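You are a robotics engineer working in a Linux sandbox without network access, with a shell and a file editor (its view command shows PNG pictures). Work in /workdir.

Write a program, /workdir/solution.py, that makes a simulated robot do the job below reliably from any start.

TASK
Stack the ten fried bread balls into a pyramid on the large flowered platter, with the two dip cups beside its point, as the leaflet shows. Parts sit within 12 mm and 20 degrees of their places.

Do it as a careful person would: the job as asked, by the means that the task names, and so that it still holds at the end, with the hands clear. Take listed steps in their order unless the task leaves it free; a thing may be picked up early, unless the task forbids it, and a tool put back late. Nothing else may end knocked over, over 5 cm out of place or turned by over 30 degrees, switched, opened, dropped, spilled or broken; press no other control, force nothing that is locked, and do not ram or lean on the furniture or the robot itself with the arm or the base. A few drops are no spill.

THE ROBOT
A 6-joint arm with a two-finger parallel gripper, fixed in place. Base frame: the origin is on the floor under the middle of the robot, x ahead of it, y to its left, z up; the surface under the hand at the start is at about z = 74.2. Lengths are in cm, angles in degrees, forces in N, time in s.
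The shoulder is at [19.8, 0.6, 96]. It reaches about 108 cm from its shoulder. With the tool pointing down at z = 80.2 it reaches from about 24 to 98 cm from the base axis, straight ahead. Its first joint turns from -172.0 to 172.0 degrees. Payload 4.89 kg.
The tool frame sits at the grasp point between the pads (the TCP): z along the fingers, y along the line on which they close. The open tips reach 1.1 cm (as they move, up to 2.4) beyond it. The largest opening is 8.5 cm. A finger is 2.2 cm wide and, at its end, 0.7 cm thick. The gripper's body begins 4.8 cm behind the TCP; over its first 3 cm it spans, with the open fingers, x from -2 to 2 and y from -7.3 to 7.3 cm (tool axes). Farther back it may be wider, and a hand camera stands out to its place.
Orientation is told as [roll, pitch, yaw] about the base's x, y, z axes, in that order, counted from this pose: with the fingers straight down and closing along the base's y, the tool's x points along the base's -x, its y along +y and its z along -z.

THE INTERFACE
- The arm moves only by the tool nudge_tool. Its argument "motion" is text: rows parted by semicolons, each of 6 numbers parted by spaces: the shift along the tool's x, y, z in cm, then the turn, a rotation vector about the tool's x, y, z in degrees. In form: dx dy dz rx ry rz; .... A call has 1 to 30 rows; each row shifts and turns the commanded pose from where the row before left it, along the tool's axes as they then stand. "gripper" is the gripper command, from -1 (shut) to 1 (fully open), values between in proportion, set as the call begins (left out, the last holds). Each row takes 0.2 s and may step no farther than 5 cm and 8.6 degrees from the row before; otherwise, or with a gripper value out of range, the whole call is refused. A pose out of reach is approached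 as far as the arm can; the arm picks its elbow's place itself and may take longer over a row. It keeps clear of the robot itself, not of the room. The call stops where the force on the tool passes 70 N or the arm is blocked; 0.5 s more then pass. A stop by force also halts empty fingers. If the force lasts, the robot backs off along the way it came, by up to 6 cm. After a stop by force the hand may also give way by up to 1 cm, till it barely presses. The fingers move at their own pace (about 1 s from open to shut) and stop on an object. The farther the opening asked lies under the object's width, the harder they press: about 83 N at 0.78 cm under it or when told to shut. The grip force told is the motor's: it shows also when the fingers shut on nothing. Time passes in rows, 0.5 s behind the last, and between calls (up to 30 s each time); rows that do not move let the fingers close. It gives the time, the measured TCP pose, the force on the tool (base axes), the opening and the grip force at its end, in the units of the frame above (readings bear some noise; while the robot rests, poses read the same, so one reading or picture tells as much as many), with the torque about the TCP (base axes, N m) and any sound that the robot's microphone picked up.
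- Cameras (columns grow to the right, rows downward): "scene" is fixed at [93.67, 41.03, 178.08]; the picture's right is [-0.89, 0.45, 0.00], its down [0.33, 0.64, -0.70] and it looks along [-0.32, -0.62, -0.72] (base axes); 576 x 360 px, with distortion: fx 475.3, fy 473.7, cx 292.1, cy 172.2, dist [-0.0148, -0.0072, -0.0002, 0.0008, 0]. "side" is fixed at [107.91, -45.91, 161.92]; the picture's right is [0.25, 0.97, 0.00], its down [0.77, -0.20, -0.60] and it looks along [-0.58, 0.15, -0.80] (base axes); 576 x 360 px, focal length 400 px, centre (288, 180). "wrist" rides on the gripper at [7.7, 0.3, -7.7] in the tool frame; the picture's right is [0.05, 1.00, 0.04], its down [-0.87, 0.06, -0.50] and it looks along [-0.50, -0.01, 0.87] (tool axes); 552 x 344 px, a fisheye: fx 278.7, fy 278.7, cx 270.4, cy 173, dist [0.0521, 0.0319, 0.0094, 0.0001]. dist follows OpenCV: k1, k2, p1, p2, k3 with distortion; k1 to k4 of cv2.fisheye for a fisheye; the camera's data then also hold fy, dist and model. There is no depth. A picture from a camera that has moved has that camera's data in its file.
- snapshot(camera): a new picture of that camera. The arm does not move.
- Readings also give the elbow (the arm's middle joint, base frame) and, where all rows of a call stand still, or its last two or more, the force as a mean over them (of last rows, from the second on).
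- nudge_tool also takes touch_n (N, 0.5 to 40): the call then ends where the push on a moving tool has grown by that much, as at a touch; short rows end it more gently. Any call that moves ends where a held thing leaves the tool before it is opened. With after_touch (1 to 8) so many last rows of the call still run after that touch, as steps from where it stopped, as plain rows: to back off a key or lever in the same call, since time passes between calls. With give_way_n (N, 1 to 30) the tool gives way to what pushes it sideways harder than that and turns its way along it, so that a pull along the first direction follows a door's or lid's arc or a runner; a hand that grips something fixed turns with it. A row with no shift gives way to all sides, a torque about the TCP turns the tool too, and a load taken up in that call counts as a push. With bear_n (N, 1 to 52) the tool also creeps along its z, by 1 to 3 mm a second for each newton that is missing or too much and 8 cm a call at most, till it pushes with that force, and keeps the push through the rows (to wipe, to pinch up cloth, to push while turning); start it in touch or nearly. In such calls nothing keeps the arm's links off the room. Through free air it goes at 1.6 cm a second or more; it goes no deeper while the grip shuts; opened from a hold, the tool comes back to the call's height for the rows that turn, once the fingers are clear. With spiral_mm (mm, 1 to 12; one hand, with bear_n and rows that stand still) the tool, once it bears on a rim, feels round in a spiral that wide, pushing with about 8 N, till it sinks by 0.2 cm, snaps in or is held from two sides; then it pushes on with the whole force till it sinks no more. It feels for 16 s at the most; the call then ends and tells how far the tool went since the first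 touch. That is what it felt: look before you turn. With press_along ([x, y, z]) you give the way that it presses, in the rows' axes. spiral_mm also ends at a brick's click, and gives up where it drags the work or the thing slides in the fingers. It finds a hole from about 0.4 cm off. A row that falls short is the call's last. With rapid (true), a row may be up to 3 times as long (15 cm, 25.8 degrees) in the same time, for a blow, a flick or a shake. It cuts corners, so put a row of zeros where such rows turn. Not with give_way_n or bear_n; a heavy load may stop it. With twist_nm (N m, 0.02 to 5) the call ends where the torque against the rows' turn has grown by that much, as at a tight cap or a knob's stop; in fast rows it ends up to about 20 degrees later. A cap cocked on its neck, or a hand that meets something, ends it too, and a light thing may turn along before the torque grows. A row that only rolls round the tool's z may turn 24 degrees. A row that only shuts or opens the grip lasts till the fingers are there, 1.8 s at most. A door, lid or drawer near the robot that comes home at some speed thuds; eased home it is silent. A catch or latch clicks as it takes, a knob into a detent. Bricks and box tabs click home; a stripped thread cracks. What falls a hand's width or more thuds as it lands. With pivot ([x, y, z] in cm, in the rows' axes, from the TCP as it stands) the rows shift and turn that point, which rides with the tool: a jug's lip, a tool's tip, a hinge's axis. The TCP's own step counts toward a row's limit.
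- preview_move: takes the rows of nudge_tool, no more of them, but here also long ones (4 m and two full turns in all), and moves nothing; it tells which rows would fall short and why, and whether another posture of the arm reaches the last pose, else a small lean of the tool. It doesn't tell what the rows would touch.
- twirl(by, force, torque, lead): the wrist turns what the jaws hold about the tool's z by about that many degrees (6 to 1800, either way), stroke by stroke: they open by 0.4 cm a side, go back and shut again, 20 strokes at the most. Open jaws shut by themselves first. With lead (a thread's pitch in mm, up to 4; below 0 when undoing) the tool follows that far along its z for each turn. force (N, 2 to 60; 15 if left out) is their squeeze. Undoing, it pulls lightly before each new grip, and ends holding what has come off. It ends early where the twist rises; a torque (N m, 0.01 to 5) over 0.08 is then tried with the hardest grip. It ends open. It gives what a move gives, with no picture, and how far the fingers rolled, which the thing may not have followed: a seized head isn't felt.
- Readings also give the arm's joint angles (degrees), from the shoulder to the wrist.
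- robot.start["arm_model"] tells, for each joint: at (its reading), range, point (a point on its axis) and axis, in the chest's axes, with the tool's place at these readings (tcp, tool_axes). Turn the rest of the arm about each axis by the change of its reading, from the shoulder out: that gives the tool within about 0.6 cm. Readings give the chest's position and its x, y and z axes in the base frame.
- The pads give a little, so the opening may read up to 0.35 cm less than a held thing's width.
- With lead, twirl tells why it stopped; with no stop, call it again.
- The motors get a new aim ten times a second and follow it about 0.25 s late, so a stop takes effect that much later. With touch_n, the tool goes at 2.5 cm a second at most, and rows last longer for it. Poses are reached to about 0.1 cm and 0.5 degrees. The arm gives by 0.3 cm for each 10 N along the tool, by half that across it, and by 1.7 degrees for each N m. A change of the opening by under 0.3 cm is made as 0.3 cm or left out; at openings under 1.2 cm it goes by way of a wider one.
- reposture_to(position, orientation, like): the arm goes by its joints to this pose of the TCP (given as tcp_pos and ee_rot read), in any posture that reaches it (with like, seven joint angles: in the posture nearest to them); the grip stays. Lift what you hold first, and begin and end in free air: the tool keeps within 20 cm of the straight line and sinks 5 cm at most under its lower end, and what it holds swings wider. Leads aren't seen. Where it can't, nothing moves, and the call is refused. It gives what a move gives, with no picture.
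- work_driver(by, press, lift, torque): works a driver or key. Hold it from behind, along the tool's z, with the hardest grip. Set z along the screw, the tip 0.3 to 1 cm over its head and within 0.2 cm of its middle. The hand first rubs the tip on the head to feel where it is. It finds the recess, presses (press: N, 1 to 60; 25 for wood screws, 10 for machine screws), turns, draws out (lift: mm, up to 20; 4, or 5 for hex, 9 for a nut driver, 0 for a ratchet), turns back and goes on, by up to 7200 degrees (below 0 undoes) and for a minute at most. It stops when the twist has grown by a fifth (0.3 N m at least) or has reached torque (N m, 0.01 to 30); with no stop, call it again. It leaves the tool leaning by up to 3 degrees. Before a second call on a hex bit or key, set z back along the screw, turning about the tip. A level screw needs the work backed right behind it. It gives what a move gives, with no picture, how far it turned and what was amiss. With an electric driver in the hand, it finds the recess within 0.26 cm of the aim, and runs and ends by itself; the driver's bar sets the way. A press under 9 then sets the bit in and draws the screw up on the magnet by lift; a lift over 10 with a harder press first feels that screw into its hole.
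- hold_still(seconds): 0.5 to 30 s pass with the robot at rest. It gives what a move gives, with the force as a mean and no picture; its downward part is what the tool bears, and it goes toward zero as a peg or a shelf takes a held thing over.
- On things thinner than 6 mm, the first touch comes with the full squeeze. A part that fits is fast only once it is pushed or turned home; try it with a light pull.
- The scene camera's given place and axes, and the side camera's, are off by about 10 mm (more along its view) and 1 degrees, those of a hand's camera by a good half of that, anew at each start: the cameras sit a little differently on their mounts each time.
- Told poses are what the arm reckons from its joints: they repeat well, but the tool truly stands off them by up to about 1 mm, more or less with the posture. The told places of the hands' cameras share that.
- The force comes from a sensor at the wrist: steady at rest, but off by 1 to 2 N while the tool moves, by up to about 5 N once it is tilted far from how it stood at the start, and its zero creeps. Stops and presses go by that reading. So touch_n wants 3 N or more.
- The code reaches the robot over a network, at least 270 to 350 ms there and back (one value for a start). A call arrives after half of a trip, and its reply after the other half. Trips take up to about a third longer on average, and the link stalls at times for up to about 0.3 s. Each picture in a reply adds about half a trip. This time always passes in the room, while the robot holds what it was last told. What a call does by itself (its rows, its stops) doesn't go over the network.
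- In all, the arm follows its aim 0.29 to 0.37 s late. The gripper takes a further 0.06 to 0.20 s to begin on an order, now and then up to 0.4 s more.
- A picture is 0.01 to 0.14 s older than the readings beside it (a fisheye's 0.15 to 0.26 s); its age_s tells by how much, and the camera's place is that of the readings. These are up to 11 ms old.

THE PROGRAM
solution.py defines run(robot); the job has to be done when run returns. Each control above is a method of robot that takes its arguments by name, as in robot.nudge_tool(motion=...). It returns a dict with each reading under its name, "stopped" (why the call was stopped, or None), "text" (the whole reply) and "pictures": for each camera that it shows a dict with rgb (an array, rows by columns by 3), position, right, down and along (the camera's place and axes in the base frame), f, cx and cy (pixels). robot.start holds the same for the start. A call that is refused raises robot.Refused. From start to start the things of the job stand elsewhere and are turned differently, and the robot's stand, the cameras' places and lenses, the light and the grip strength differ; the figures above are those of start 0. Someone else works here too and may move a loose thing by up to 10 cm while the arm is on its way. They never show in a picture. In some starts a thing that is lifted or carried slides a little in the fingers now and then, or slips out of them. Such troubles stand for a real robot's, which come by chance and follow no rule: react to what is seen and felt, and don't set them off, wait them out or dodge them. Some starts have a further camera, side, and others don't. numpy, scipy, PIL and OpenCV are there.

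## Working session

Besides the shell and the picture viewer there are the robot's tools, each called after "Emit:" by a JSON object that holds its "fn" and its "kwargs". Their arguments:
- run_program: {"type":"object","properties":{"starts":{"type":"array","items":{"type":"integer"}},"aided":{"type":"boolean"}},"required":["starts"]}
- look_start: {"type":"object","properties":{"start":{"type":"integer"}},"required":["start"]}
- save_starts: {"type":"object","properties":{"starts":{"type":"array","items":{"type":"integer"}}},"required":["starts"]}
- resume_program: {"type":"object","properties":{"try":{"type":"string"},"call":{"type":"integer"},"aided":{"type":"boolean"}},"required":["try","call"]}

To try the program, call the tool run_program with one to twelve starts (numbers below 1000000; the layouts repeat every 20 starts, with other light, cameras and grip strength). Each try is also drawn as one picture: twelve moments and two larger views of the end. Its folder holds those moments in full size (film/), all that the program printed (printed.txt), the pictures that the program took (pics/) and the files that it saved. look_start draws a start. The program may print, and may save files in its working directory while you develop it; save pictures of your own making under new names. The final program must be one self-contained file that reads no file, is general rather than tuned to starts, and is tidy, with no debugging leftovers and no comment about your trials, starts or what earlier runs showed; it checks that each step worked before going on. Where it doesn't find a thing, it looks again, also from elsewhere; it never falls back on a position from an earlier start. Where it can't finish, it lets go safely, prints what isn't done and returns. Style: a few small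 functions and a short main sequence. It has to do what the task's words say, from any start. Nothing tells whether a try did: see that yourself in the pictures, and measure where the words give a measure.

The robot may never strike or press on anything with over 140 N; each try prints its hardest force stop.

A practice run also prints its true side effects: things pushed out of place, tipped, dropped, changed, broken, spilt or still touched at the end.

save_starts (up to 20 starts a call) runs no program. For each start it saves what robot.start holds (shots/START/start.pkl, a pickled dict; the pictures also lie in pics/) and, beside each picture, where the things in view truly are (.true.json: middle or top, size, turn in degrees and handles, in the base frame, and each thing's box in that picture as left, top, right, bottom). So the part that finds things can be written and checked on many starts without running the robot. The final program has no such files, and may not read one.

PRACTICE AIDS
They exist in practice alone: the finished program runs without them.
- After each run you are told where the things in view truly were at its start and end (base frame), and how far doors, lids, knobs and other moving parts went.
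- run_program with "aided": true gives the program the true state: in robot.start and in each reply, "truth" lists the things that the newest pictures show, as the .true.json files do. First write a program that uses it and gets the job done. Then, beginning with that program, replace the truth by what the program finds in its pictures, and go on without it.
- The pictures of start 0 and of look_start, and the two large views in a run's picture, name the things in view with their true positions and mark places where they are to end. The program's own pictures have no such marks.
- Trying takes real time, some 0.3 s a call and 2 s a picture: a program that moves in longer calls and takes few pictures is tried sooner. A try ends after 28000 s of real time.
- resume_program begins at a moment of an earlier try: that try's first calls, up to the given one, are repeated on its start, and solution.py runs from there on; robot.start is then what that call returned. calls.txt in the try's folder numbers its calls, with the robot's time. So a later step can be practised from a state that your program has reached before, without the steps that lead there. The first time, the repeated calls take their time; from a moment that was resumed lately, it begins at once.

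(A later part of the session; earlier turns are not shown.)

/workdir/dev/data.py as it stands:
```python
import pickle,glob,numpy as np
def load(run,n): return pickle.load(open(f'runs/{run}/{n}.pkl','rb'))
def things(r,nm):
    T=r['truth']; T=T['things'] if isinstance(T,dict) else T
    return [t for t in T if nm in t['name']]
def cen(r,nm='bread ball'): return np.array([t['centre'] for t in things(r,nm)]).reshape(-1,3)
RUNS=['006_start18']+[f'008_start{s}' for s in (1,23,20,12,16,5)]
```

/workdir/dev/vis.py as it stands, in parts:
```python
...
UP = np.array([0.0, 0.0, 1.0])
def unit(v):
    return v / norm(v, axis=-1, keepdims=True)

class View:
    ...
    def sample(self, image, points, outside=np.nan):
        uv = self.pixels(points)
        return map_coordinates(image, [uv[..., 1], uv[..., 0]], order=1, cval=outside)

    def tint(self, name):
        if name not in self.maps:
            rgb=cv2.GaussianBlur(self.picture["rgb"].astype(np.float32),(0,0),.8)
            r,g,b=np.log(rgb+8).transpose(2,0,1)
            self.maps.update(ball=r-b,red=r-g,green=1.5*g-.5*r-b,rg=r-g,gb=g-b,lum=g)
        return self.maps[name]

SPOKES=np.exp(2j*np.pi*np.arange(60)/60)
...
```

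```bash
cd /workdir
cat > dev/t3.py <<'E'
import sys,time;sys.path.insert(0,'dev')
from data import *
from vis import *
from PIL import Image
np.set_printoptions(precision=2,suppress=True,linewidth=170)
M=pickle.load(open('dev/mounts.pkl','rb'))
def relief(a,b,centre,level):
    u=unit((b.origin-a.origin)*[1,1,0]); step=.07
    g=np.arange(-19,15,step); h=np.arange(-15,15,step)
    ground=centre+g[None,:,None]*u+h[:,None,None]*np.cross(UP,u)
    tops=[]
    for v in (a,b):
        t=v.sample(v.picture['rgb'][...,:2].mean(2,dtype=np.float32),ground,0)
        t=cv2.GaussianBlur(t,(0,0),.7)
        tops.append(np.clip(128+250*(t/(cv2.GaussianBlur(t,(0,0),6)+5)-1),0,255).astype(np.uint8))
    d=cv2.StereoSGBM_create(-4,64,5,P1=200,P2=1600,disp12MaxDiff=1,uniquenessRatio=10,preFilterCap=63,mode=cv2.STEREO_SGBM_MODE_HH).compute(*tops)/16*step
    m=cv2.erode((a.sample(a.tint('ball'),ground,0)>level).astype(np.uint8),np.ones((5,5)))
    good=(d>-4*step)&(m>0)
    k=d/(d+norm(b.origin-a.origin))
    P=ground+k[...,None]*(a.origin-ground)
    return P[good&(P[...,2]>centre[2])],np.where(good,P[...,2]-centre[2],0)
def spheres(P,r):
    _,i=np.unique(np.round(P/.2),axis=0,return_index=True); P=P[i]
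    rng=np.random.default_rng(0); out=[]
    from scipy.spatial import cKDTree
    while len(P)>50:
        seeds=P[rng.integers(len(P),size=200)]
        near=P[cKDTree(P).query(seeds,40)[1]]; mid=near.mean(1)
        n=np.linalg.svd(near-mid[:,None],full_matrices=False)[2][:,2]
        C=mid-r*n*np.sign(n[:,2:])
        c=C[(np.abs(norm(P-C[:,None],axis=2)-r)<.2).sum(1).argmax()]
        for _ in range(2):
            Q=P[np.abs(norm(P-c,axis=1)-r)<.3]
            c=least_squares(lambda c:norm(Q-c,axis=1)-r,c,loss='cauchy',f_scale=.07).x
        d=norm(P-c,axis=1)-r; n=(np.abs(d)<.15).sum()
        if n<50: break
        out.append((c,n)); P=P[d>.3]
    return out
ims=[];E=[]
for run in RUNS[1:]:
    m,zb,rad=M[run]
    for i in (2,5,6,7,8,9):
        qa,qb=load(run,f'checka{i}'),load(run,f'checkb{i}');a,b=[View(q['pictures']['wrist'],m) for q in(qa,qb)]
        pl=things(qa,'flowered')[0]; D=pl['size'][0]*.163
        c=np.r_[pl['centre'][:2],zb];B=cen(qa);B=B[norm(B[:,:2]-c[:2],axis=1)<12]
        t0=time.time();lv=.6*np.median(a.sample(a.tint('ball'),B+[0,0,1]))
        P,H=relief(a,b,c,lv);S=spheres(P,D/2)
        o=[]
        for p,n in S:
            j=norm(B-p,axis=1).argmin(); e=p-B[j]; e[2]-=zb-B[:,2].min(); o.append('%d:%.2f,%+.2f'%(n,norm(e[:2]),e[2]))
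            if n>250:E.append(e)
        print(run[4:],i+1,len(S),' '.join(o))
        if i in(5,9): ims.append(cv2.applyColorMap(np.clip(H*25,0,255).astype(np.uint8),cv2.COLORMAP_TURBO)[70:350,135:405,::-1])
print(np.mean(E,0),np.std(E,0),time.time()-t0)
Image.fromarray(np.vstack([np.hstack(ims[0::2]),np.hstack(ims[1::2])])).save('dev/z.jpg')
E
python3 dev/t3.py
```

```text
start1 3 3 428:0.21,+0.01 390:0.06,+0.01 364:0.15,+0.07
start1 6 6 479:0.15,+0.07 446:0.12,+0.05 436:0.18,+0.04 405:0.09,+0.01 357:0.09,+0.01 357:0.02,+0.06
start1 7 7 466:0.03,+0.35 444:0.15,+0.35 395:0.12,+0.29 371:0.15,+0.27 264:0.18,+0.33 200:0.25,+0.49 126:0.54,+0.70
start1 8 8 538:0.00,+0.12 415:0.03,+0.18 410:0.08,+0.03 272:0.15,-0.04 217:0.10,+0.15 146:0.40,+0.38 130:0.26,+0.26 62:0.60,+0.88
start1 9 9 494:0.14,+0.29 496:0.13,+0.29 476:0.05,+0.25 190:0.17,+0.20 162:0.30,+0.29 138:0.51,+0.57 101:0.26,+0.32 92:0.31,+0.44 54:0.87,+0.87
start1 10 10 528:0.04,+0.13 289:0.12,+0.16 242:0.19,+0.15 244:0.34,+0.21 221:0.29,+0.24 164:0.37,+0.32 132:0.34,+0.26 120:0.54,+0.41 90:0.33,+0.31 58:0.64,+0.94
start23 3 4 539:0.12,+0.07 549:0.08,+0.11 506:0.12,+0.04 63:9.94,+4.98
start23 6 7 608:0.15,+0.32 596:0.13,+0.31 493:0.08,+0.26 482:0.14,+0.26 473:0.12,+0.30 464:0.14,+0.31 57:6.52,+7.66
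start23 7 10 611:0.12,+0.24 585:0.06,+0.15 560:0.07,+0.19 474:0.17,+0.20 325:0.13,+0.15 289:0.17,+0.03 142:0.38,+0.35 76:7.17,+2.86 61:6.10,+7.44 55:8.72,+3.25
start23 8 10 667:0.07,+0.26 615:0.06,+0.21 513:0.09,+0.25 393:0.17,+0.23 312:0.19,+0.25 169:0.31,+0.39 114:0.50,+0.60 91:9.27,+1.45 78:0.47,+0.92 70:5.92,+6.84
start23 9 9 720:0.13,+0.25 655:0.12,+0.21 584:0.07,+0.25 259:0.29,+0.44 215:0.36,+0.48 189:0.19,+0.53 110:0.29,+0.30 92:0.45,+0.46 81:0.68,+0.90
start23 10 12 644:0.05,+0.22 354:0.03,+0.12 333:0.13,+0.17 276:0.21,+0.29 206:0.17,+0.10 178:0.29,+0.26 160:0.31,+0.50 113:0.33,+0.52 85:6.02,+6.32 65:7.45,+2.85 69:0.46,+0.57 62:8.54,+0.82
start20 3 3 506:0.15,+0.13 452:0.06,+0.13 418:0.18,+0.05
start20 6 7 494:0.28,+0.27 524:0.18,+0.28 464:0.08,+0.30 423:0.16,+0.27 378:0.19,+0.14 336:0.24,+0.24 74:0.28,+0.82
start20 7 8 555:0.06,+0.05 464:0.26,+0.09 440:0.13,+0.13 431:0.20,+0.19 270:0.24,+0.22 219:0.18,+0.03 167:0.04,+0.08 64:2.46,+2.54
start20 8 7 471:0.05,+0.04 501:0.09,+0.12 429:0.22,+0.11 322:0.21,+0.17 248:0.13,+0.10 179:0.13,+0.15 133:0.24,+0.21
start20 9 9 602:0.03,+0.05 538:0.11,-0.04 494:0.09,-0.05 262:0.24,+0.08 205:0.22,+0.18 161:0.53,+0.53 139:0.53,+0.38 102:0.49,+0.64 75:0.43,+0.06
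start20 10 8 545:0.07,+0.05 279:0.07,+0.03 271:0.02,+0.10 251:0.29,+0.18 215:0.14,-0.07 179:0.21,+0.06 128:0.38,-0.01 123:0.38,+0.27
start12 3 3 502:0.19,+0.29 477:0.27,+0.33 468:0.20,+0.32
start12 6 6 536:0.12,+0.16 481:0.08,+0.17 487:0.11,+0.14 464:0.18,+0.19 470:0.15,+0.18 419:0.20,+0.12
start12 7 7 522:0.22,+0.32 515:0.22,+0.24 423:0.07,+0.19 424:0.26,+0.23 249:0.31,+0.21 226:0.26,+0.28 125:0.41,+0.45
start12 8 9 616:0.23,+0.07 569:0.14,+0.03 485:0.12,+0.04 348:0.13,+0.18 196:0.21,-0.00 150:0.24,+0.15 148:0.33,+0.12 75:0.30,+0.10 56:1.61,-1.10
start12 9 9 604:0.23,+0.23 563:0.13,+0.27 545:0.21,+0.26 181:0.15,+0.38 174:0.44,+0.43 151:0.52,+0.51 94:0.36,+0.38 108:0.29,+0.45 93:0.23,+0.51
start12 10 9 585:0.12,+0.16 269:0.26,+0.07 259:0.30,+0.10 231:0.10,+0.11 208:0.16,+0.17 185:0.37,+0.21 173:0.35,+0.29 108:0.37,+0.50 65:0.25,+0.43
start16 3 3 443:0.31,+0.27 355:0.15,+0.16 327:0.16,+0.18
start16 6 8 428:0.26,+0.32 436:0.16,+0.17 386:0.13,+0.16 366:0.22,+0.06 330:0.17,+0.17 306:0.21,+0.03 94:0.36,+0.56 78:0.25,+0.81
start16 7 7 524:0.12,+0.06 418:0.24,+0.11 408:0.25,-0.03 339:0.19,+0.00 205:0.20,+0.20 183:0.49,+0.31 121:0.70,+0.62
start16 8 7 507:0.15,+0.10 509:0.10,+0.15 437:0.19,+0.19 288:0.30,+0.21 248:0.17,+0.24 127:0.43,+0.11 76:0.78,+0.68
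start16 9 9 516:0.31,+0.17 482:0.10,+0.19 475:0.13,+0.14 193:0.35,+0.38 138:0.50,+0.45 123:0.44,+0.47 113:0.32,+0.44 67:0.59,+0.42 61:2.12,+1.03
start16 10 10 513:0.06,+0.33 246:0.28,+0.19 206:0.29,+0.22 171:0.35,+0.27 116:0.40,+0.25 112:0.36,+0.46 91:0.61,+0.57 82:0.33,+0.41 73:0.49,+0.74 63:1.46,+0.92
start5 3 3 590:0.17,+0.29 535:0.16,+0.24 488:0.17,+0.27
start5 6 6 593:0.15,+0.15 602:0.10,+0.14 524:0.08,+0.03 523:0.07,+0.05 499:0.12,+0.07 480:0.07,+0.08
start5 7 8 545:0.10,+0.26 624:0.06,+0.26 499:0.19,+0.25 377:0.13,+0.28 363:0.22,+0.27 240:0.12,+0.24 114:0.46,+0.47 52:0.69,+0.49
start5 8 8 629:0.06,+0.22 628:0.08,+0.24 538:0.18,+0.23 404:0.14,+0.25 321:0.10,+0.32 220:0.33,+0.51 148:0.42,+0.53 51:0.54,+0.63
start5 9 9 681:0.04,+0.20 649:0.03,+0.24 639:0.05,+0.18 268:0.18,+0.20 146:0.29,+0.36 158:0.35,+0.42 152:0.23,+0.28 106:0.28,+0.38 51:0.20,+0.24
start5 10 9 529:0.03,+0.25 337:0.04,+0.22 272:0.16,+0.21 245:0.25,+0.23 223:0.16,+0.30 167:0.18,+0.13 155:0.30,+0.35 131:0.24,+0.44 111:0.30,+0.38
[-0.02 -0.02  0.17] [0.09 0.12 0.1 ] 0.27995753288269043
```

View /workdir/dev/z.jpg

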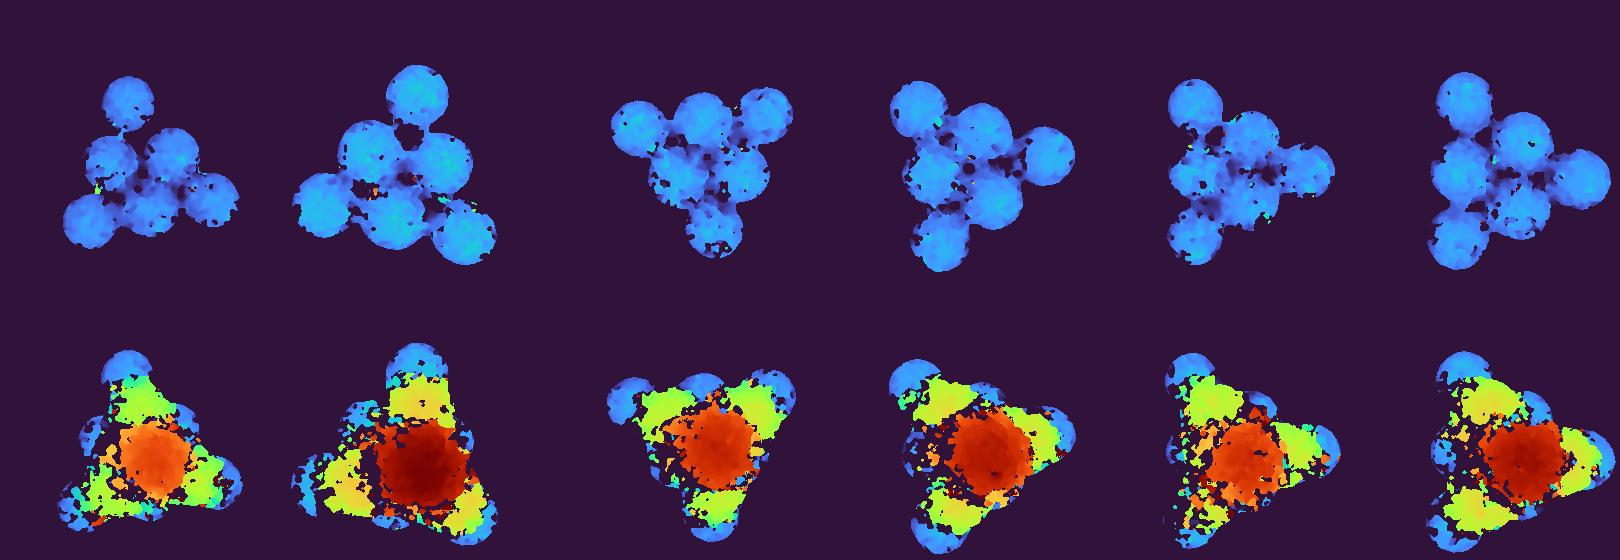

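```bash
cd /workdir
python3 - <<'E'
import sys,re;sys.path.insert(0,'dev')
from data import *
from vis import *
np.set_printoptions(precision=2,suppress=True,linewidth=170)
M=pickle.load(open('dev/mounts.pkl','rb'))
DOWN=np.diag([-1.,1,-1])
for run in RUNS[1:]:
    m,zb,rad=M[run]; s=int(run.split('start')[1]); st=pickle.load(open(f'shots/{s}/start.pkl','rb')); w=st['pictures']['wrist']
    R0=Rotation.from_euler('xyz',st['ee_rot'],degrees=True).as_matrix()@DOWN
    A=lambda w:np.array([w['right'],w['down'],w['along']])
    tc=A(w)@(st['tcp_pos']-w['position']); RC=A(w)@R0
    W=things(load(run,'end1'),'flowered')[0]['size'][0]; r=.172*W/2
    ws=[float(l.split()[-2]) for l in open(f'runs/{run}/log.txt') if re.match(r'\d inhand',l)]
    near=[];far=[]
    for i in range(10):
        q=load(run,f'high{i}');p=q['pictures']['wrist'];v=View(p,m);tcp=p['position']+A(p).T@tc;R=A(p).T@RC
        B=cen(q);b=B[norm(B-tcp,axis=1).argmin()]
        c=tcp+R[:,2]*1.5
        n=unit(v.origin-c);u=unit(np.cross(R[:,1],n));u*=np.sign(u[2]);pl=r*1.018*np.array([u,np.cross(n,u)])
        grid=np.arange(.6,1.4,.01)[:,None]*SPOKES;grid=np.stack([grid.real,grid.imag],-1)
        prof=v.sample(v.tint('ball'),c+grid@pl);sl=np.nan_to_num(gaussian_filter1d(prof,2.5,axis=0,order=1));k=sl[12:-12].argmin(0)+12;S=np.arange(60)
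        ok=prof[k+6,S]<prof[k-12,S]-.2
        f=lambda m_:(np.median(.6+.01*k[m_&ok])-1)*r if (m_&ok).sum()>3 else np.nan
        far.append(f(SPOKES.real>.75));near.append(f(SPOKES.real<-.75))
    print(run,'\n near',np.array(near),'\n far ',np.array(far),'\n sum ',np.array(far)+near,'\n sqz ',.163*W-np.array(ws))
    B=cen(load(run,'end3'));d=norm(B[:,None]-B,axis=2);dz=B[:,None,2]-B[:,2];k=(dz>2)&(d<.19*W)
    print(' contact',k.sum(),'%.4f +- %.4f'%((d[k]/W).mean(),(d[k]/W).std()))
E
python3 -c "
from PIL import Image;import glob
print(sorted(glob.glob('/workdir/runs/008_start12/film/*'))[:20]); print(Image.open('/workdir/runs/008_start12/film.png').size)
import pickle,cv2,numpy as np
a=pickle.load(open('/workdir/shots/13/start.pkl','rb'))['pictures']['scene']['rgb'][0:100,280:420];b=pickle.load(open('/workdir/shots/8/start.pkl','rb'))['pictures']['scene']['rgb'][20:120,290:430];c=pickle.load(open('/workdir/shots/12/start.pkl','rb'))['pictures']['scene']['rgb'][0:100,90:230]
Image.fromarray(cv2.resize(np.hstack([a,b,c]),None,fx=3,fy=3)).point(lambda v:255*(v/255)**.6).save('/workdir/dev/z.jpg')"
```

```text
008_start1 
 near [-0.09 -0.17 -0.17  0.02 -0.09 -0.13  0.11 -0.07 -0.09   nan] 
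 far  [ 0.02  0.02  0.   -0.15 -0.04 -0.02 -0.07  0.    0.   -0.09] 
 sum  [-0.07 -0.15 -0.17 -0.13 -0.13 -0.15  0.04 -0.07 -0.09   nan] 
 sqz  [0.19 0.22 0.19 0.39 0.22 0.19 0.35 0.22 0.19 0.22]
 contact 12 0.1652 +- 0.0011
008_start23 
 near [ 0.05 -0.05 -0.1  -0.05 -0.1  -0.02  0.19 -0.02  0.1  -0.22] 
 far  [ 0.16 -0.17 -0.07 -0.15  0.15 -0.09 -0.05 -0.01 -0.02 -0.17] 
 sum  [ 0.21 -0.22 -0.17 -0.2   0.05 -0.11  0.14 -0.04  0.07 -0.4 ] 
 sqz  [0.41 0.41 0.21 0.37 0.25 0.29 0.33 0.21 0.21 0.41]
 contact 12 0.1673 +- 0.0018
008_start20 
 near [-0.05 -0.05 -0.07  0.11  0.07 -0.05 -0.05  0.06 -0.11   nan] 
 far  [-0.09 -0.14 -0.09 -0.25 -0.11 -0.05 -0.05 -0.18 -0.05 -0.16] 
 sum  [-0.14 -0.18 -0.16 -0.14 -0.05 -0.09 -0.09 -0.12 -0.16   nan] 
 sqz  [0.29 0.24 0.22 0.29 0.22 0.22 0.24 0.24 0.22 0.24]
 contact 12 0.1681 +- 0.0015
008_start12 
 near [0.02 0.12 0.02 0.05 0.02 0.16 0.01 0.19 0.09  nan] 
 far  [-0.09 -0.26 -0.19 -0.16 -0.21 -0.28 -0.13 -0.31 -0.23 -0.14] 
 sum  [-0.07 -0.14 -0.16 -0.12 -0.19 -0.12 -0.12 -0.12 -0.14   nan] 
 sqz  [0.14 0.26 0.3  0.17 0.26 0.26 0.3  0.26 0.26 0.14]
 contact 12 0.1662 +- 0.0017
008_start16 
 near [-0.09 -0.14 -0.09 -0.09 -0.14 -0.14  0.3   0.11  0.43   nan] 
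 far  [-0.11 -0.07 -0.11 -0.11 -0.07 -0.07 -0.14 -0.16 -0.14  0.05] 
 sum  [-0.2  -0.2  -0.2  -0.2  -0.2  -0.2   0.17 -0.05  0.29   nan] 
 sqz  [0.31 0.18 0.27 0.27 0.18 0.24 0.27 0.31 0.35 0.18]
 contact 12 0.1665 +- 0.0021
008_start5 
 near [-0.02 -0.1  -0.05 -0.07 -0.07 -0.19 -0.1   0.13 -0.1    nan] 
 far  [-0.07 -0.07 -0.14 -0.07 -0.07  0.02  0.05 -0.14 -0.12 -0.05] 
 sum  [-0.1  -0.17 -0.19 -0.14 -0.14 -0.17 -0.05 -0.01 -0.22   nan] 
 sqz  [0.38 0.31 0.38 0.38 0.31 0.25 0.38 0.31 0.42 0.38]
 contact 12 0.1655 +- 0.0020
['/workdir/runs/008_start12/film/00_0s.png', '/workdir/runs/008_start12/film/01_25s.png', '/workdir/runs/008_start12/film/02_55s.png', '/workdir/runs/008_start12/film/03_77s.png', '/workdir/runs/008_start12/film/04_103s.png', '/workdir/runs/008_start12/film/05_132s.png', '/workdir/runs/008_start12/film/06_178s.png', '/workdir/runs/008_start12/film/07_224s.png', '/workdir/runs/008_start12/film/08_282s.png', '/workdir/runs/008_start12/film/09_353s.png', '/workdir/runs/008_start12/film/10_460s.png', '/workdir/runs/008_start12/film/11_556s.png']
(1280, 1000)
```

View /workdir/dev/z.jpg

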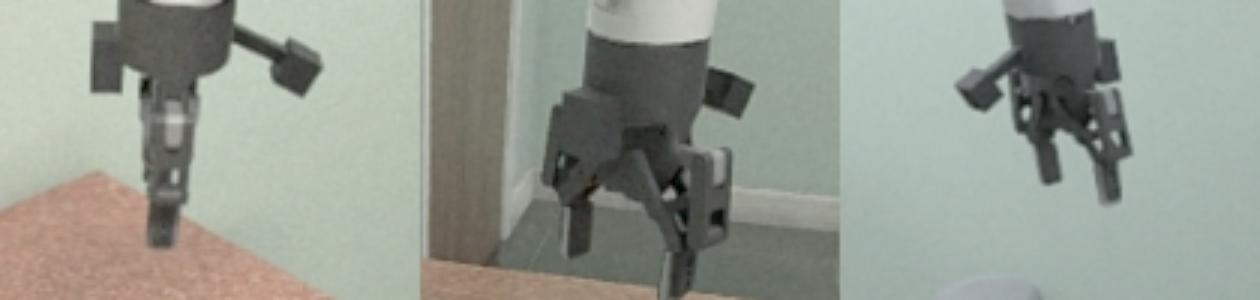

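```bash
cd /workdir; ls; ls dev runs; cat dev/base.py
```

```text
dev
pics
runs
shots
solution.py
start0
dev:
aided_build.py
base.py
cam.py
data.py
leaf_rect.png
mounts.pkl
o.txt
plat.py
sheet.py
sheet_scene0.png
sheet_scene1.png
sheet_side0.png
sheet_side1.png
sheet_wrist0.png
sheet_wrist1.png
t1.py
t2.py
t3.py
vis.py
z.jpg
z.png

runs:
002_start1
003_start7
004_start0
006_start18
007_start18
008_start1
008_start12
008_start16
008_start20
008_start23
008_start5
import pickle
import numpy as np, cv2
from scipy.spatial.transform import Rotation as Rot
np.set_printoptions(precision=2,suppress=True,linewidth=160)
DOWN=np.diag([-1.,1.,-1.])
def rot(yaw,pitch=0):
    return Rot.from_euler('yz',[-pitch,yaw],degrees=True).as_matrix()@DOWN
class Arm:
    def __init__(s,robot):
        s.r=robot; s.last=robot.start; s.sync(); s.n=0
    def meas(s):
        return np.array(s.last['tcp_pos'],float),Rot.from_euler('xyz',s.last['ee_rot'],degrees=True).as_matrix()@DOWN
    def sync(s):
        s.p,s.R=s.meas()
    def move(s,p,R=None,step=4.,turn=8.,still=0,**kw):
        p=np.array(p,float); R=s.R if R is None else R
        rv=Rot.from_matrix(s.R.T@R).as_rotvec(degrees=True)
        n=int(max(1,np.ceil(np.linalg.norm(p-s.p)/step),np.ceil(np.linalg.norm(rv)/turn)))
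        rows=[];Rc=s.R
        for i in range(n):
            rows.append(np.r_[Rc.T@(p-s.p)/n,rv/n]); Rc=Rc@Rot.from_rotvec(rv/n,degrees=True).as_matrix()
        rows+=[np.zeros(6)]*still
        s.p,s.R=p,R
        for i in range(0,len(rows),30):
            s.last=s.r.nudge_tool(motion='; '.join(' '.join('%.4f'%v for v in r) for r in rows[i:i+30]),**kw)
            if s.last['stopped']:
                print('stopped',s.last['stopped']); s.sync(); break
        return s.last
    def grip(s,w,rows=1):
        s.last=s.r.nudge_tool(motion='; '.join(['0 0 0 0 0 0']*rows),gripper=float(np.clip(w/8.5*2-1,-1,1)))
        return s.last
    def snap(s,name,cam='wrist'):
        r=s.r.snapshot(camera=cam)
        pickle.dump(r,open(f'{name}.pkl','wb'))
        return r
    def show(s,tag=''):
        l=s.last
        print(tag,'t',l['clock'],'cmd',s.p,'tcp',l['tcp_pos'],l['ee_rot'],'F',l['wrist_force'],'w',l['grip_width'],'gf',l['grip_force'],list(l['pictures']))
```

```bash
cd /workdir; cat dev/vis.py; echo ------; cat dev/plat.py; echo -----; cat dev/cam.py
```

```text
import cv2
import numpy as np
from scipy.ndimage import gaussian_filter1d, map_coordinates
from scipy.optimize import least_squares, minimize
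from scipy.spatial.transform import Rotation
from numpy.linalg import norm
UP = np.array([0.0, 0.0, 1.0])

def unit(v):
    return v / norm(v, axis=-1, keepdims=True)

class View:
    def __init__(self, picture, mount=np.zeros(6)):
        self.picture = picture
        axes = np.array([picture["right"], picture["down"], picture["along"]], float)
        self.origin = np.array(picture["position"], float) + mount[:3] @ axes
        self.axes = Rotation.from_rotvec(mount[3:], degrees=True).as_matrix() @ axes
        self.lens = np.array([[picture["f"], 0, picture["cx"]], [0, picture.get("fy", picture["f"]), picture["cy"]], [0, 0, 1.0]])
        self.dist = np.array(picture.get("dist", np.zeros(5)), float)
        self.fisheye = picture.get("model") == "fisheye"
        self.maps={}

    def pixels(self, points):
        q = (points - self.origin) @ self.axes.T
        off = np.maximum(norm(q[..., :2], axis=-1), 1e-9)
        t = np.arctan2(off, q[..., 2])
        if self.fisheye:
            bent = t * np.polyval([*self.dist[::-1], 1], t * t)
        else:
            t = np.tan(np.minimum(t, 1.0))
            bent = t * np.polyval([*self.dist[[4, 1, 0]], 1], t * t)
        return q[..., :2] * (bent / off)[..., None] * self.lens.diagonal()[:2] + self.lens[:2, 2]

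    def rays(self, pixels):
        undistort = cv2.fisheye.undistortPoints if self.fisheye else cv2.undistortPoints
        flat = undistort(np.array(pixels, float).reshape(-1, 1, 2), self.lens, self.dist)[:, 0]
        return unit(np.c_[flat, np.ones(len(flat))] @ self.axes)

    def sample(self, image, points, outside=np.nan):
        uv = self.pixels(points)
        return map_coordinates(image, [uv[..., 1], uv[..., 0]], order=1, cval=outside)

    def tint(self, name):
        if name not in self.maps:
            rgb=cv2.GaussianBlur(self.picture["rgb"].astype(np.float32),(0,0),.8)
            r,g,b=np.log(rgb+8).transpose(2,0,1)
            self.maps.update(ball=r-b,red=r-g,green=1.5*g-.5*r-b,rg=r-g,gb=g-b,lum=g)
        return self.maps[name]

SPOKES=np.exp(2j*np.pi*np.arange(60)/60)
def fit_circle(points, tolerance):
    rows, sums = np.c_[2*points, np.ones(len(points))], (points**2).sum(1)
    picks = np.random.default_rng(0).integers(len(points), size=(150, 3))
    fits = (np.linalg.pinv(rows[picks]) @ sums[picks][..., None])[..., 0]
    for _ in range(3):
        radii = np.sqrt(np.abs(fits[:, 2] + (fits[:, :2]**2).sum(1)))
        misses = np.abs(norm(points - fits[:, None, :2], axis=2) - radii[:, None])
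        best = np.argmin(np.minimum(misses, tolerance).sum(1)+99*(np.abs(radii-1)>.25))
        on = misses[best] < tolerance
        middle, radius = fits[best, :2], radii[best]
        fits = np.linalg.lstsq(rows[on], sums[on], rcond=None)[0][None]
    return middle, radius, on.sum()

def trace(view, kind, centre, radius):
    """-> centre, radius, share"""
    for reach in (.45, .2):
        normal = unit(view.origin - centre) if kind == "ball" else UP
        u = unit(np.cross(normal, view.axes[1]))
        plane = radius * np.array([u, np.cross(normal, u)])
        grid = np.arange(.88 - reach, 1.12 + reach, .01)[:, None] * SPOKES
        grid = np.stack([grid.real, grid.imag], -1)
        profile = view.sample(view.tint(kind), centre + grid @ plane)
        pixel = norm(centre - view.origin) / view.lens[0, 0] / radius
        slope = np.nan_to_num(gaussian_filter1d(profile, 2.5, axis=0, order=1))
        k, s = slope[12:-12].argmin(0) + 12, np.arange(len(SPOKES))
        inner = np.median(np.nan_to_num(profile[0]))
        outer = np.min([profile[k + j, s] for j in (6, 12)], 0)
        edge = outer < np.minimum(profile[k - 12, s], inner) - max(.15, .22 * inner)
        if edge.sum() < 12:
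            return None
        middle, size, count = fit_circle(grid[k, s][edge], max(.04, .8 * pixel))
        centre, radius = centre + middle @ plane, radius * size
    return centre, radius, count / len(SPOKES)

def at_height(view, centre, radius, z):
    k=(z-view.origin[2])/(centre[2]-view.origin[2])
    return view.origin+k*(centre-view.origin), radius*k

def spot(view, kind, z, radius):
    tint=cv2.medianBlur(view.tint(kind),5)
    tried, found = [], []
    for level in np.arange(1.5,.2,-.12):
        depth=cv2.distanceTransform((tint>level).astype(np.uint8),cv2.DIST_L2,5)
        rows,cols=np.nonzero((depth>4)&(depth==cv2.dilate(depth,np.ones((11,11)))))
        if not len(rows): continue
        for ray,d in zip(view.rays(np.c_[cols,rows]),depth[rows,cols]):
            if ray[2]>-.5: continue
            reach=(z-view.origin[2])/ray[2]; guess=view.origin+reach*ray
            if not .55<d*reach/view.lens[0,0]/radius<1.3 or any(norm(guess-t)<.3*radius for t in tried) or any(norm(guess-f[0])<radius for f in found): continue
            tried.append(guess)
            t=trace(view,kind,guess,radius)
            if t:
                c,r=at_height(view,t[0],t[1],z)
                if t[2]>=.4 and .8<r/radius<1.22 and not any(norm(c-f[0])<radius for f in found): found.append((c,r,t[2]))
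    return found
------
from scipy.optimize import minimize
from scipy.ndimage import map_coordinates
# Purple marks on the platter's border as the leaflet draws them: x, y, radius in platter widths.
FLOWERS=np.array([[-.270,.459,.023],[.005,.461,.012],[-.083,.429,.031],[.075,.399,.032],[-.397,.392,.016],[-.323,.400,.012],
[.383,.359,.015],[-.205,.359,.011],[-.034,.325,.012],[-.419,.288,.038],[.410,.260,.045],[-.398,.071,.030],
[.326,.033,.011],[-.460,.004,.012],[.463,-.008,.011],[-.325,-.034,.011],[.402,-.075,.034],[-.409,-.260,.044],
[.423,-.295,.046],[.033,-.326,.012],[-.381,-.358,.015],[.204,-.361,.011],[-.070,-.399,.031],[.396,-.397,.017],
[.321,-.402,.012],[.083,-.428,.032],[.269,-.460,.021],[-.007,-.461,.012]])
def purple(rgb):
    a=cv2.GaussianBlur(rgb.astype(np.float32),(0,0),.7)
    return np.clip((np.minimum(a[...,0],a[...,2])*.7+.3*a[...,2]-a[...,1])/(a.mean(2)+40),0,.3)
def drawn(g,blur):
    d2=((g[...,None,:]-FLOWERS[:,:2])**2).sum(-1)
    s2=FLOWERS[:,2]**2/2+blur**2*2
    return np.minimum((np.exp(-d2/s2)*FLOWERS[:,2]**2/s2).sum(-1),1)
def turn2(a):
    c,s=np.cos(np.radians(a)),np.sin(np.radians(a)); return np.array([[c,-s],[s,c]])
def search_platter(v,z):
    xs,ys=np.arange(0,120,.5),np.arange(-95,95,.5)
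    P=np.stack(np.broadcast_arrays(xs[:,None],ys[None],z),-1)
    m=v.px(P).astype(np.float32)
    top=cv2.GaussianBlur(cv2.remap(purple(v.rgb),m[...,0],m[...,1],cv2.INTER_LINEAR),(0,0),1.2)
    top+=np.random.default_rng(0).normal(0,.005,top.shape).astype(np.float32)
    g=np.stack(np.meshgrid(*[np.arange(-32,33)*.5]*2,indexing='ij'),-1)
    best=(-1,)
    for W in (25,27,29):
        for yaw in range(0,180,8):
            t=drawn(g@turn2(yaw)/W,.025).astype(np.float32)
            _,sc,_,(j,i)=cv2.minMaxLoc(cv2.matchTemplate(top,t,cv2.TM_CCOEFF_NORMED))
            best=max(best,(sc,xs[i]+16,ys[j]+16,yaw,W))
    return best
G=np.stack(np.meshgrid(*[np.arange(-.5,.5,.008)]*2),-1).reshape(-1,2)
RHO=(np.abs(2*G)**4).sum(1)**.25
G,RHO=G[(RHO>.6)&(RHO<.97)],RHO[(RHO>.6)&(RHO<.97)]
MARK=(np.linalg.norm(G[:,None]-FLOWERS[:,:2],axis=2)-FLOWERS[:,2]).min(1)
MARK=1/(1+np.exp(MARK/.005))
def fit_platter(v,z,x0):
    pm=cv2.GaussianBlur(purple(v.rgb),(0,0),1.)
    def cost(x):
        P=np.c_[x[:2]+x[3]*G@turn2(x[2]).T,z+x[3]*.05*np.clip((RHO-.72)/.28,0,1)]
        uv=v.px(P); s=map_coordinates(pm,uv.T[::-1],order=1)
        return -np.corrcoef(s,MARK)[0,1]
    x0=np.array(x0,float)
    r=minimize(cost,x0,method='Nelder-Mead',options=dict(initial_simplex=x0+np.r_[np.zeros((1,4)),np.diag([.5,.5,3,.8])],xatol=.01,fatol=1e-4))
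    return -r.fun,r.x
-----
import numpy as np, cv2, pickle
from PIL import Image
np.set_printoptions(precision=3,suppress=True,linewidth=160)
class View:
    def __init__(s,p):
        s.rgb=p['rgb']; s.o=np.array(p['position'],float)
        s.A=np.array([p['right'],p['down'],p['along']],float)
        s.K=np.array([[p['f'],0,p['cx']],[0,p.get('fy',p['f']),p['cy']],[0,0,1.]])
        s.fish=p.get('model')=='fisheye'
        s.d=np.array(p.get('dist',np.zeros(5)),float)
    def px(s,P):
        P=np.asarray(P,float); q=(P.reshape(-1,3)-s.o)@s.A.T
        if s.fish:
            r=np.hypot(q[:,0],q[:,1]); t=np.arctan2(r,q[:,2])
            td=t*(1+s.d[0]*t**2+s.d[1]*t**4+s.d[2]*t**6+s.d[3]*t**8)
            uv=q[:,:2]*(td/np.maximum(r,1e-9))[:,None]*[s.K[0,0],s.K[1,1]]+s.K[:2,2]
        else:
            uv=cv2.projectPoints(q[:,None],np.zeros(3),np.zeros(3),s.K,s.d)[0][:,0]
        return uv.reshape(P.shape[:-1]+(2,))
    def ray(s,uv):
        uv=np.asarray(uv,float); u=uv.reshape(-1,1,2)
        n=(cv2.fisheye.undistortPoints(u,s.K,s.d) if s.fish else cv2.undistortPoints(u,s.K,s.d))[:,0]
        d=np.c_[n,np.ones(len(n))]@s.A; d/=np.linalg.norm(d,axis=1)[:,None]
        return d.reshape(uv.shape[:-1]+(3,))
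    def rect(s,o,X,Y,half,ppc):
        g=(np.arange(int(2*half*ppc))+.5)/ppc-half
        P=np.array(o)+g[None,:,None]*np.array(X)-g[:,None,None]*np.array(Y)
        m=s.px(P).astype(np.float32)
        return cv2.remap(s.rgb,m[...,0],m[...,1],cv2.INTER_CUBIC)
```

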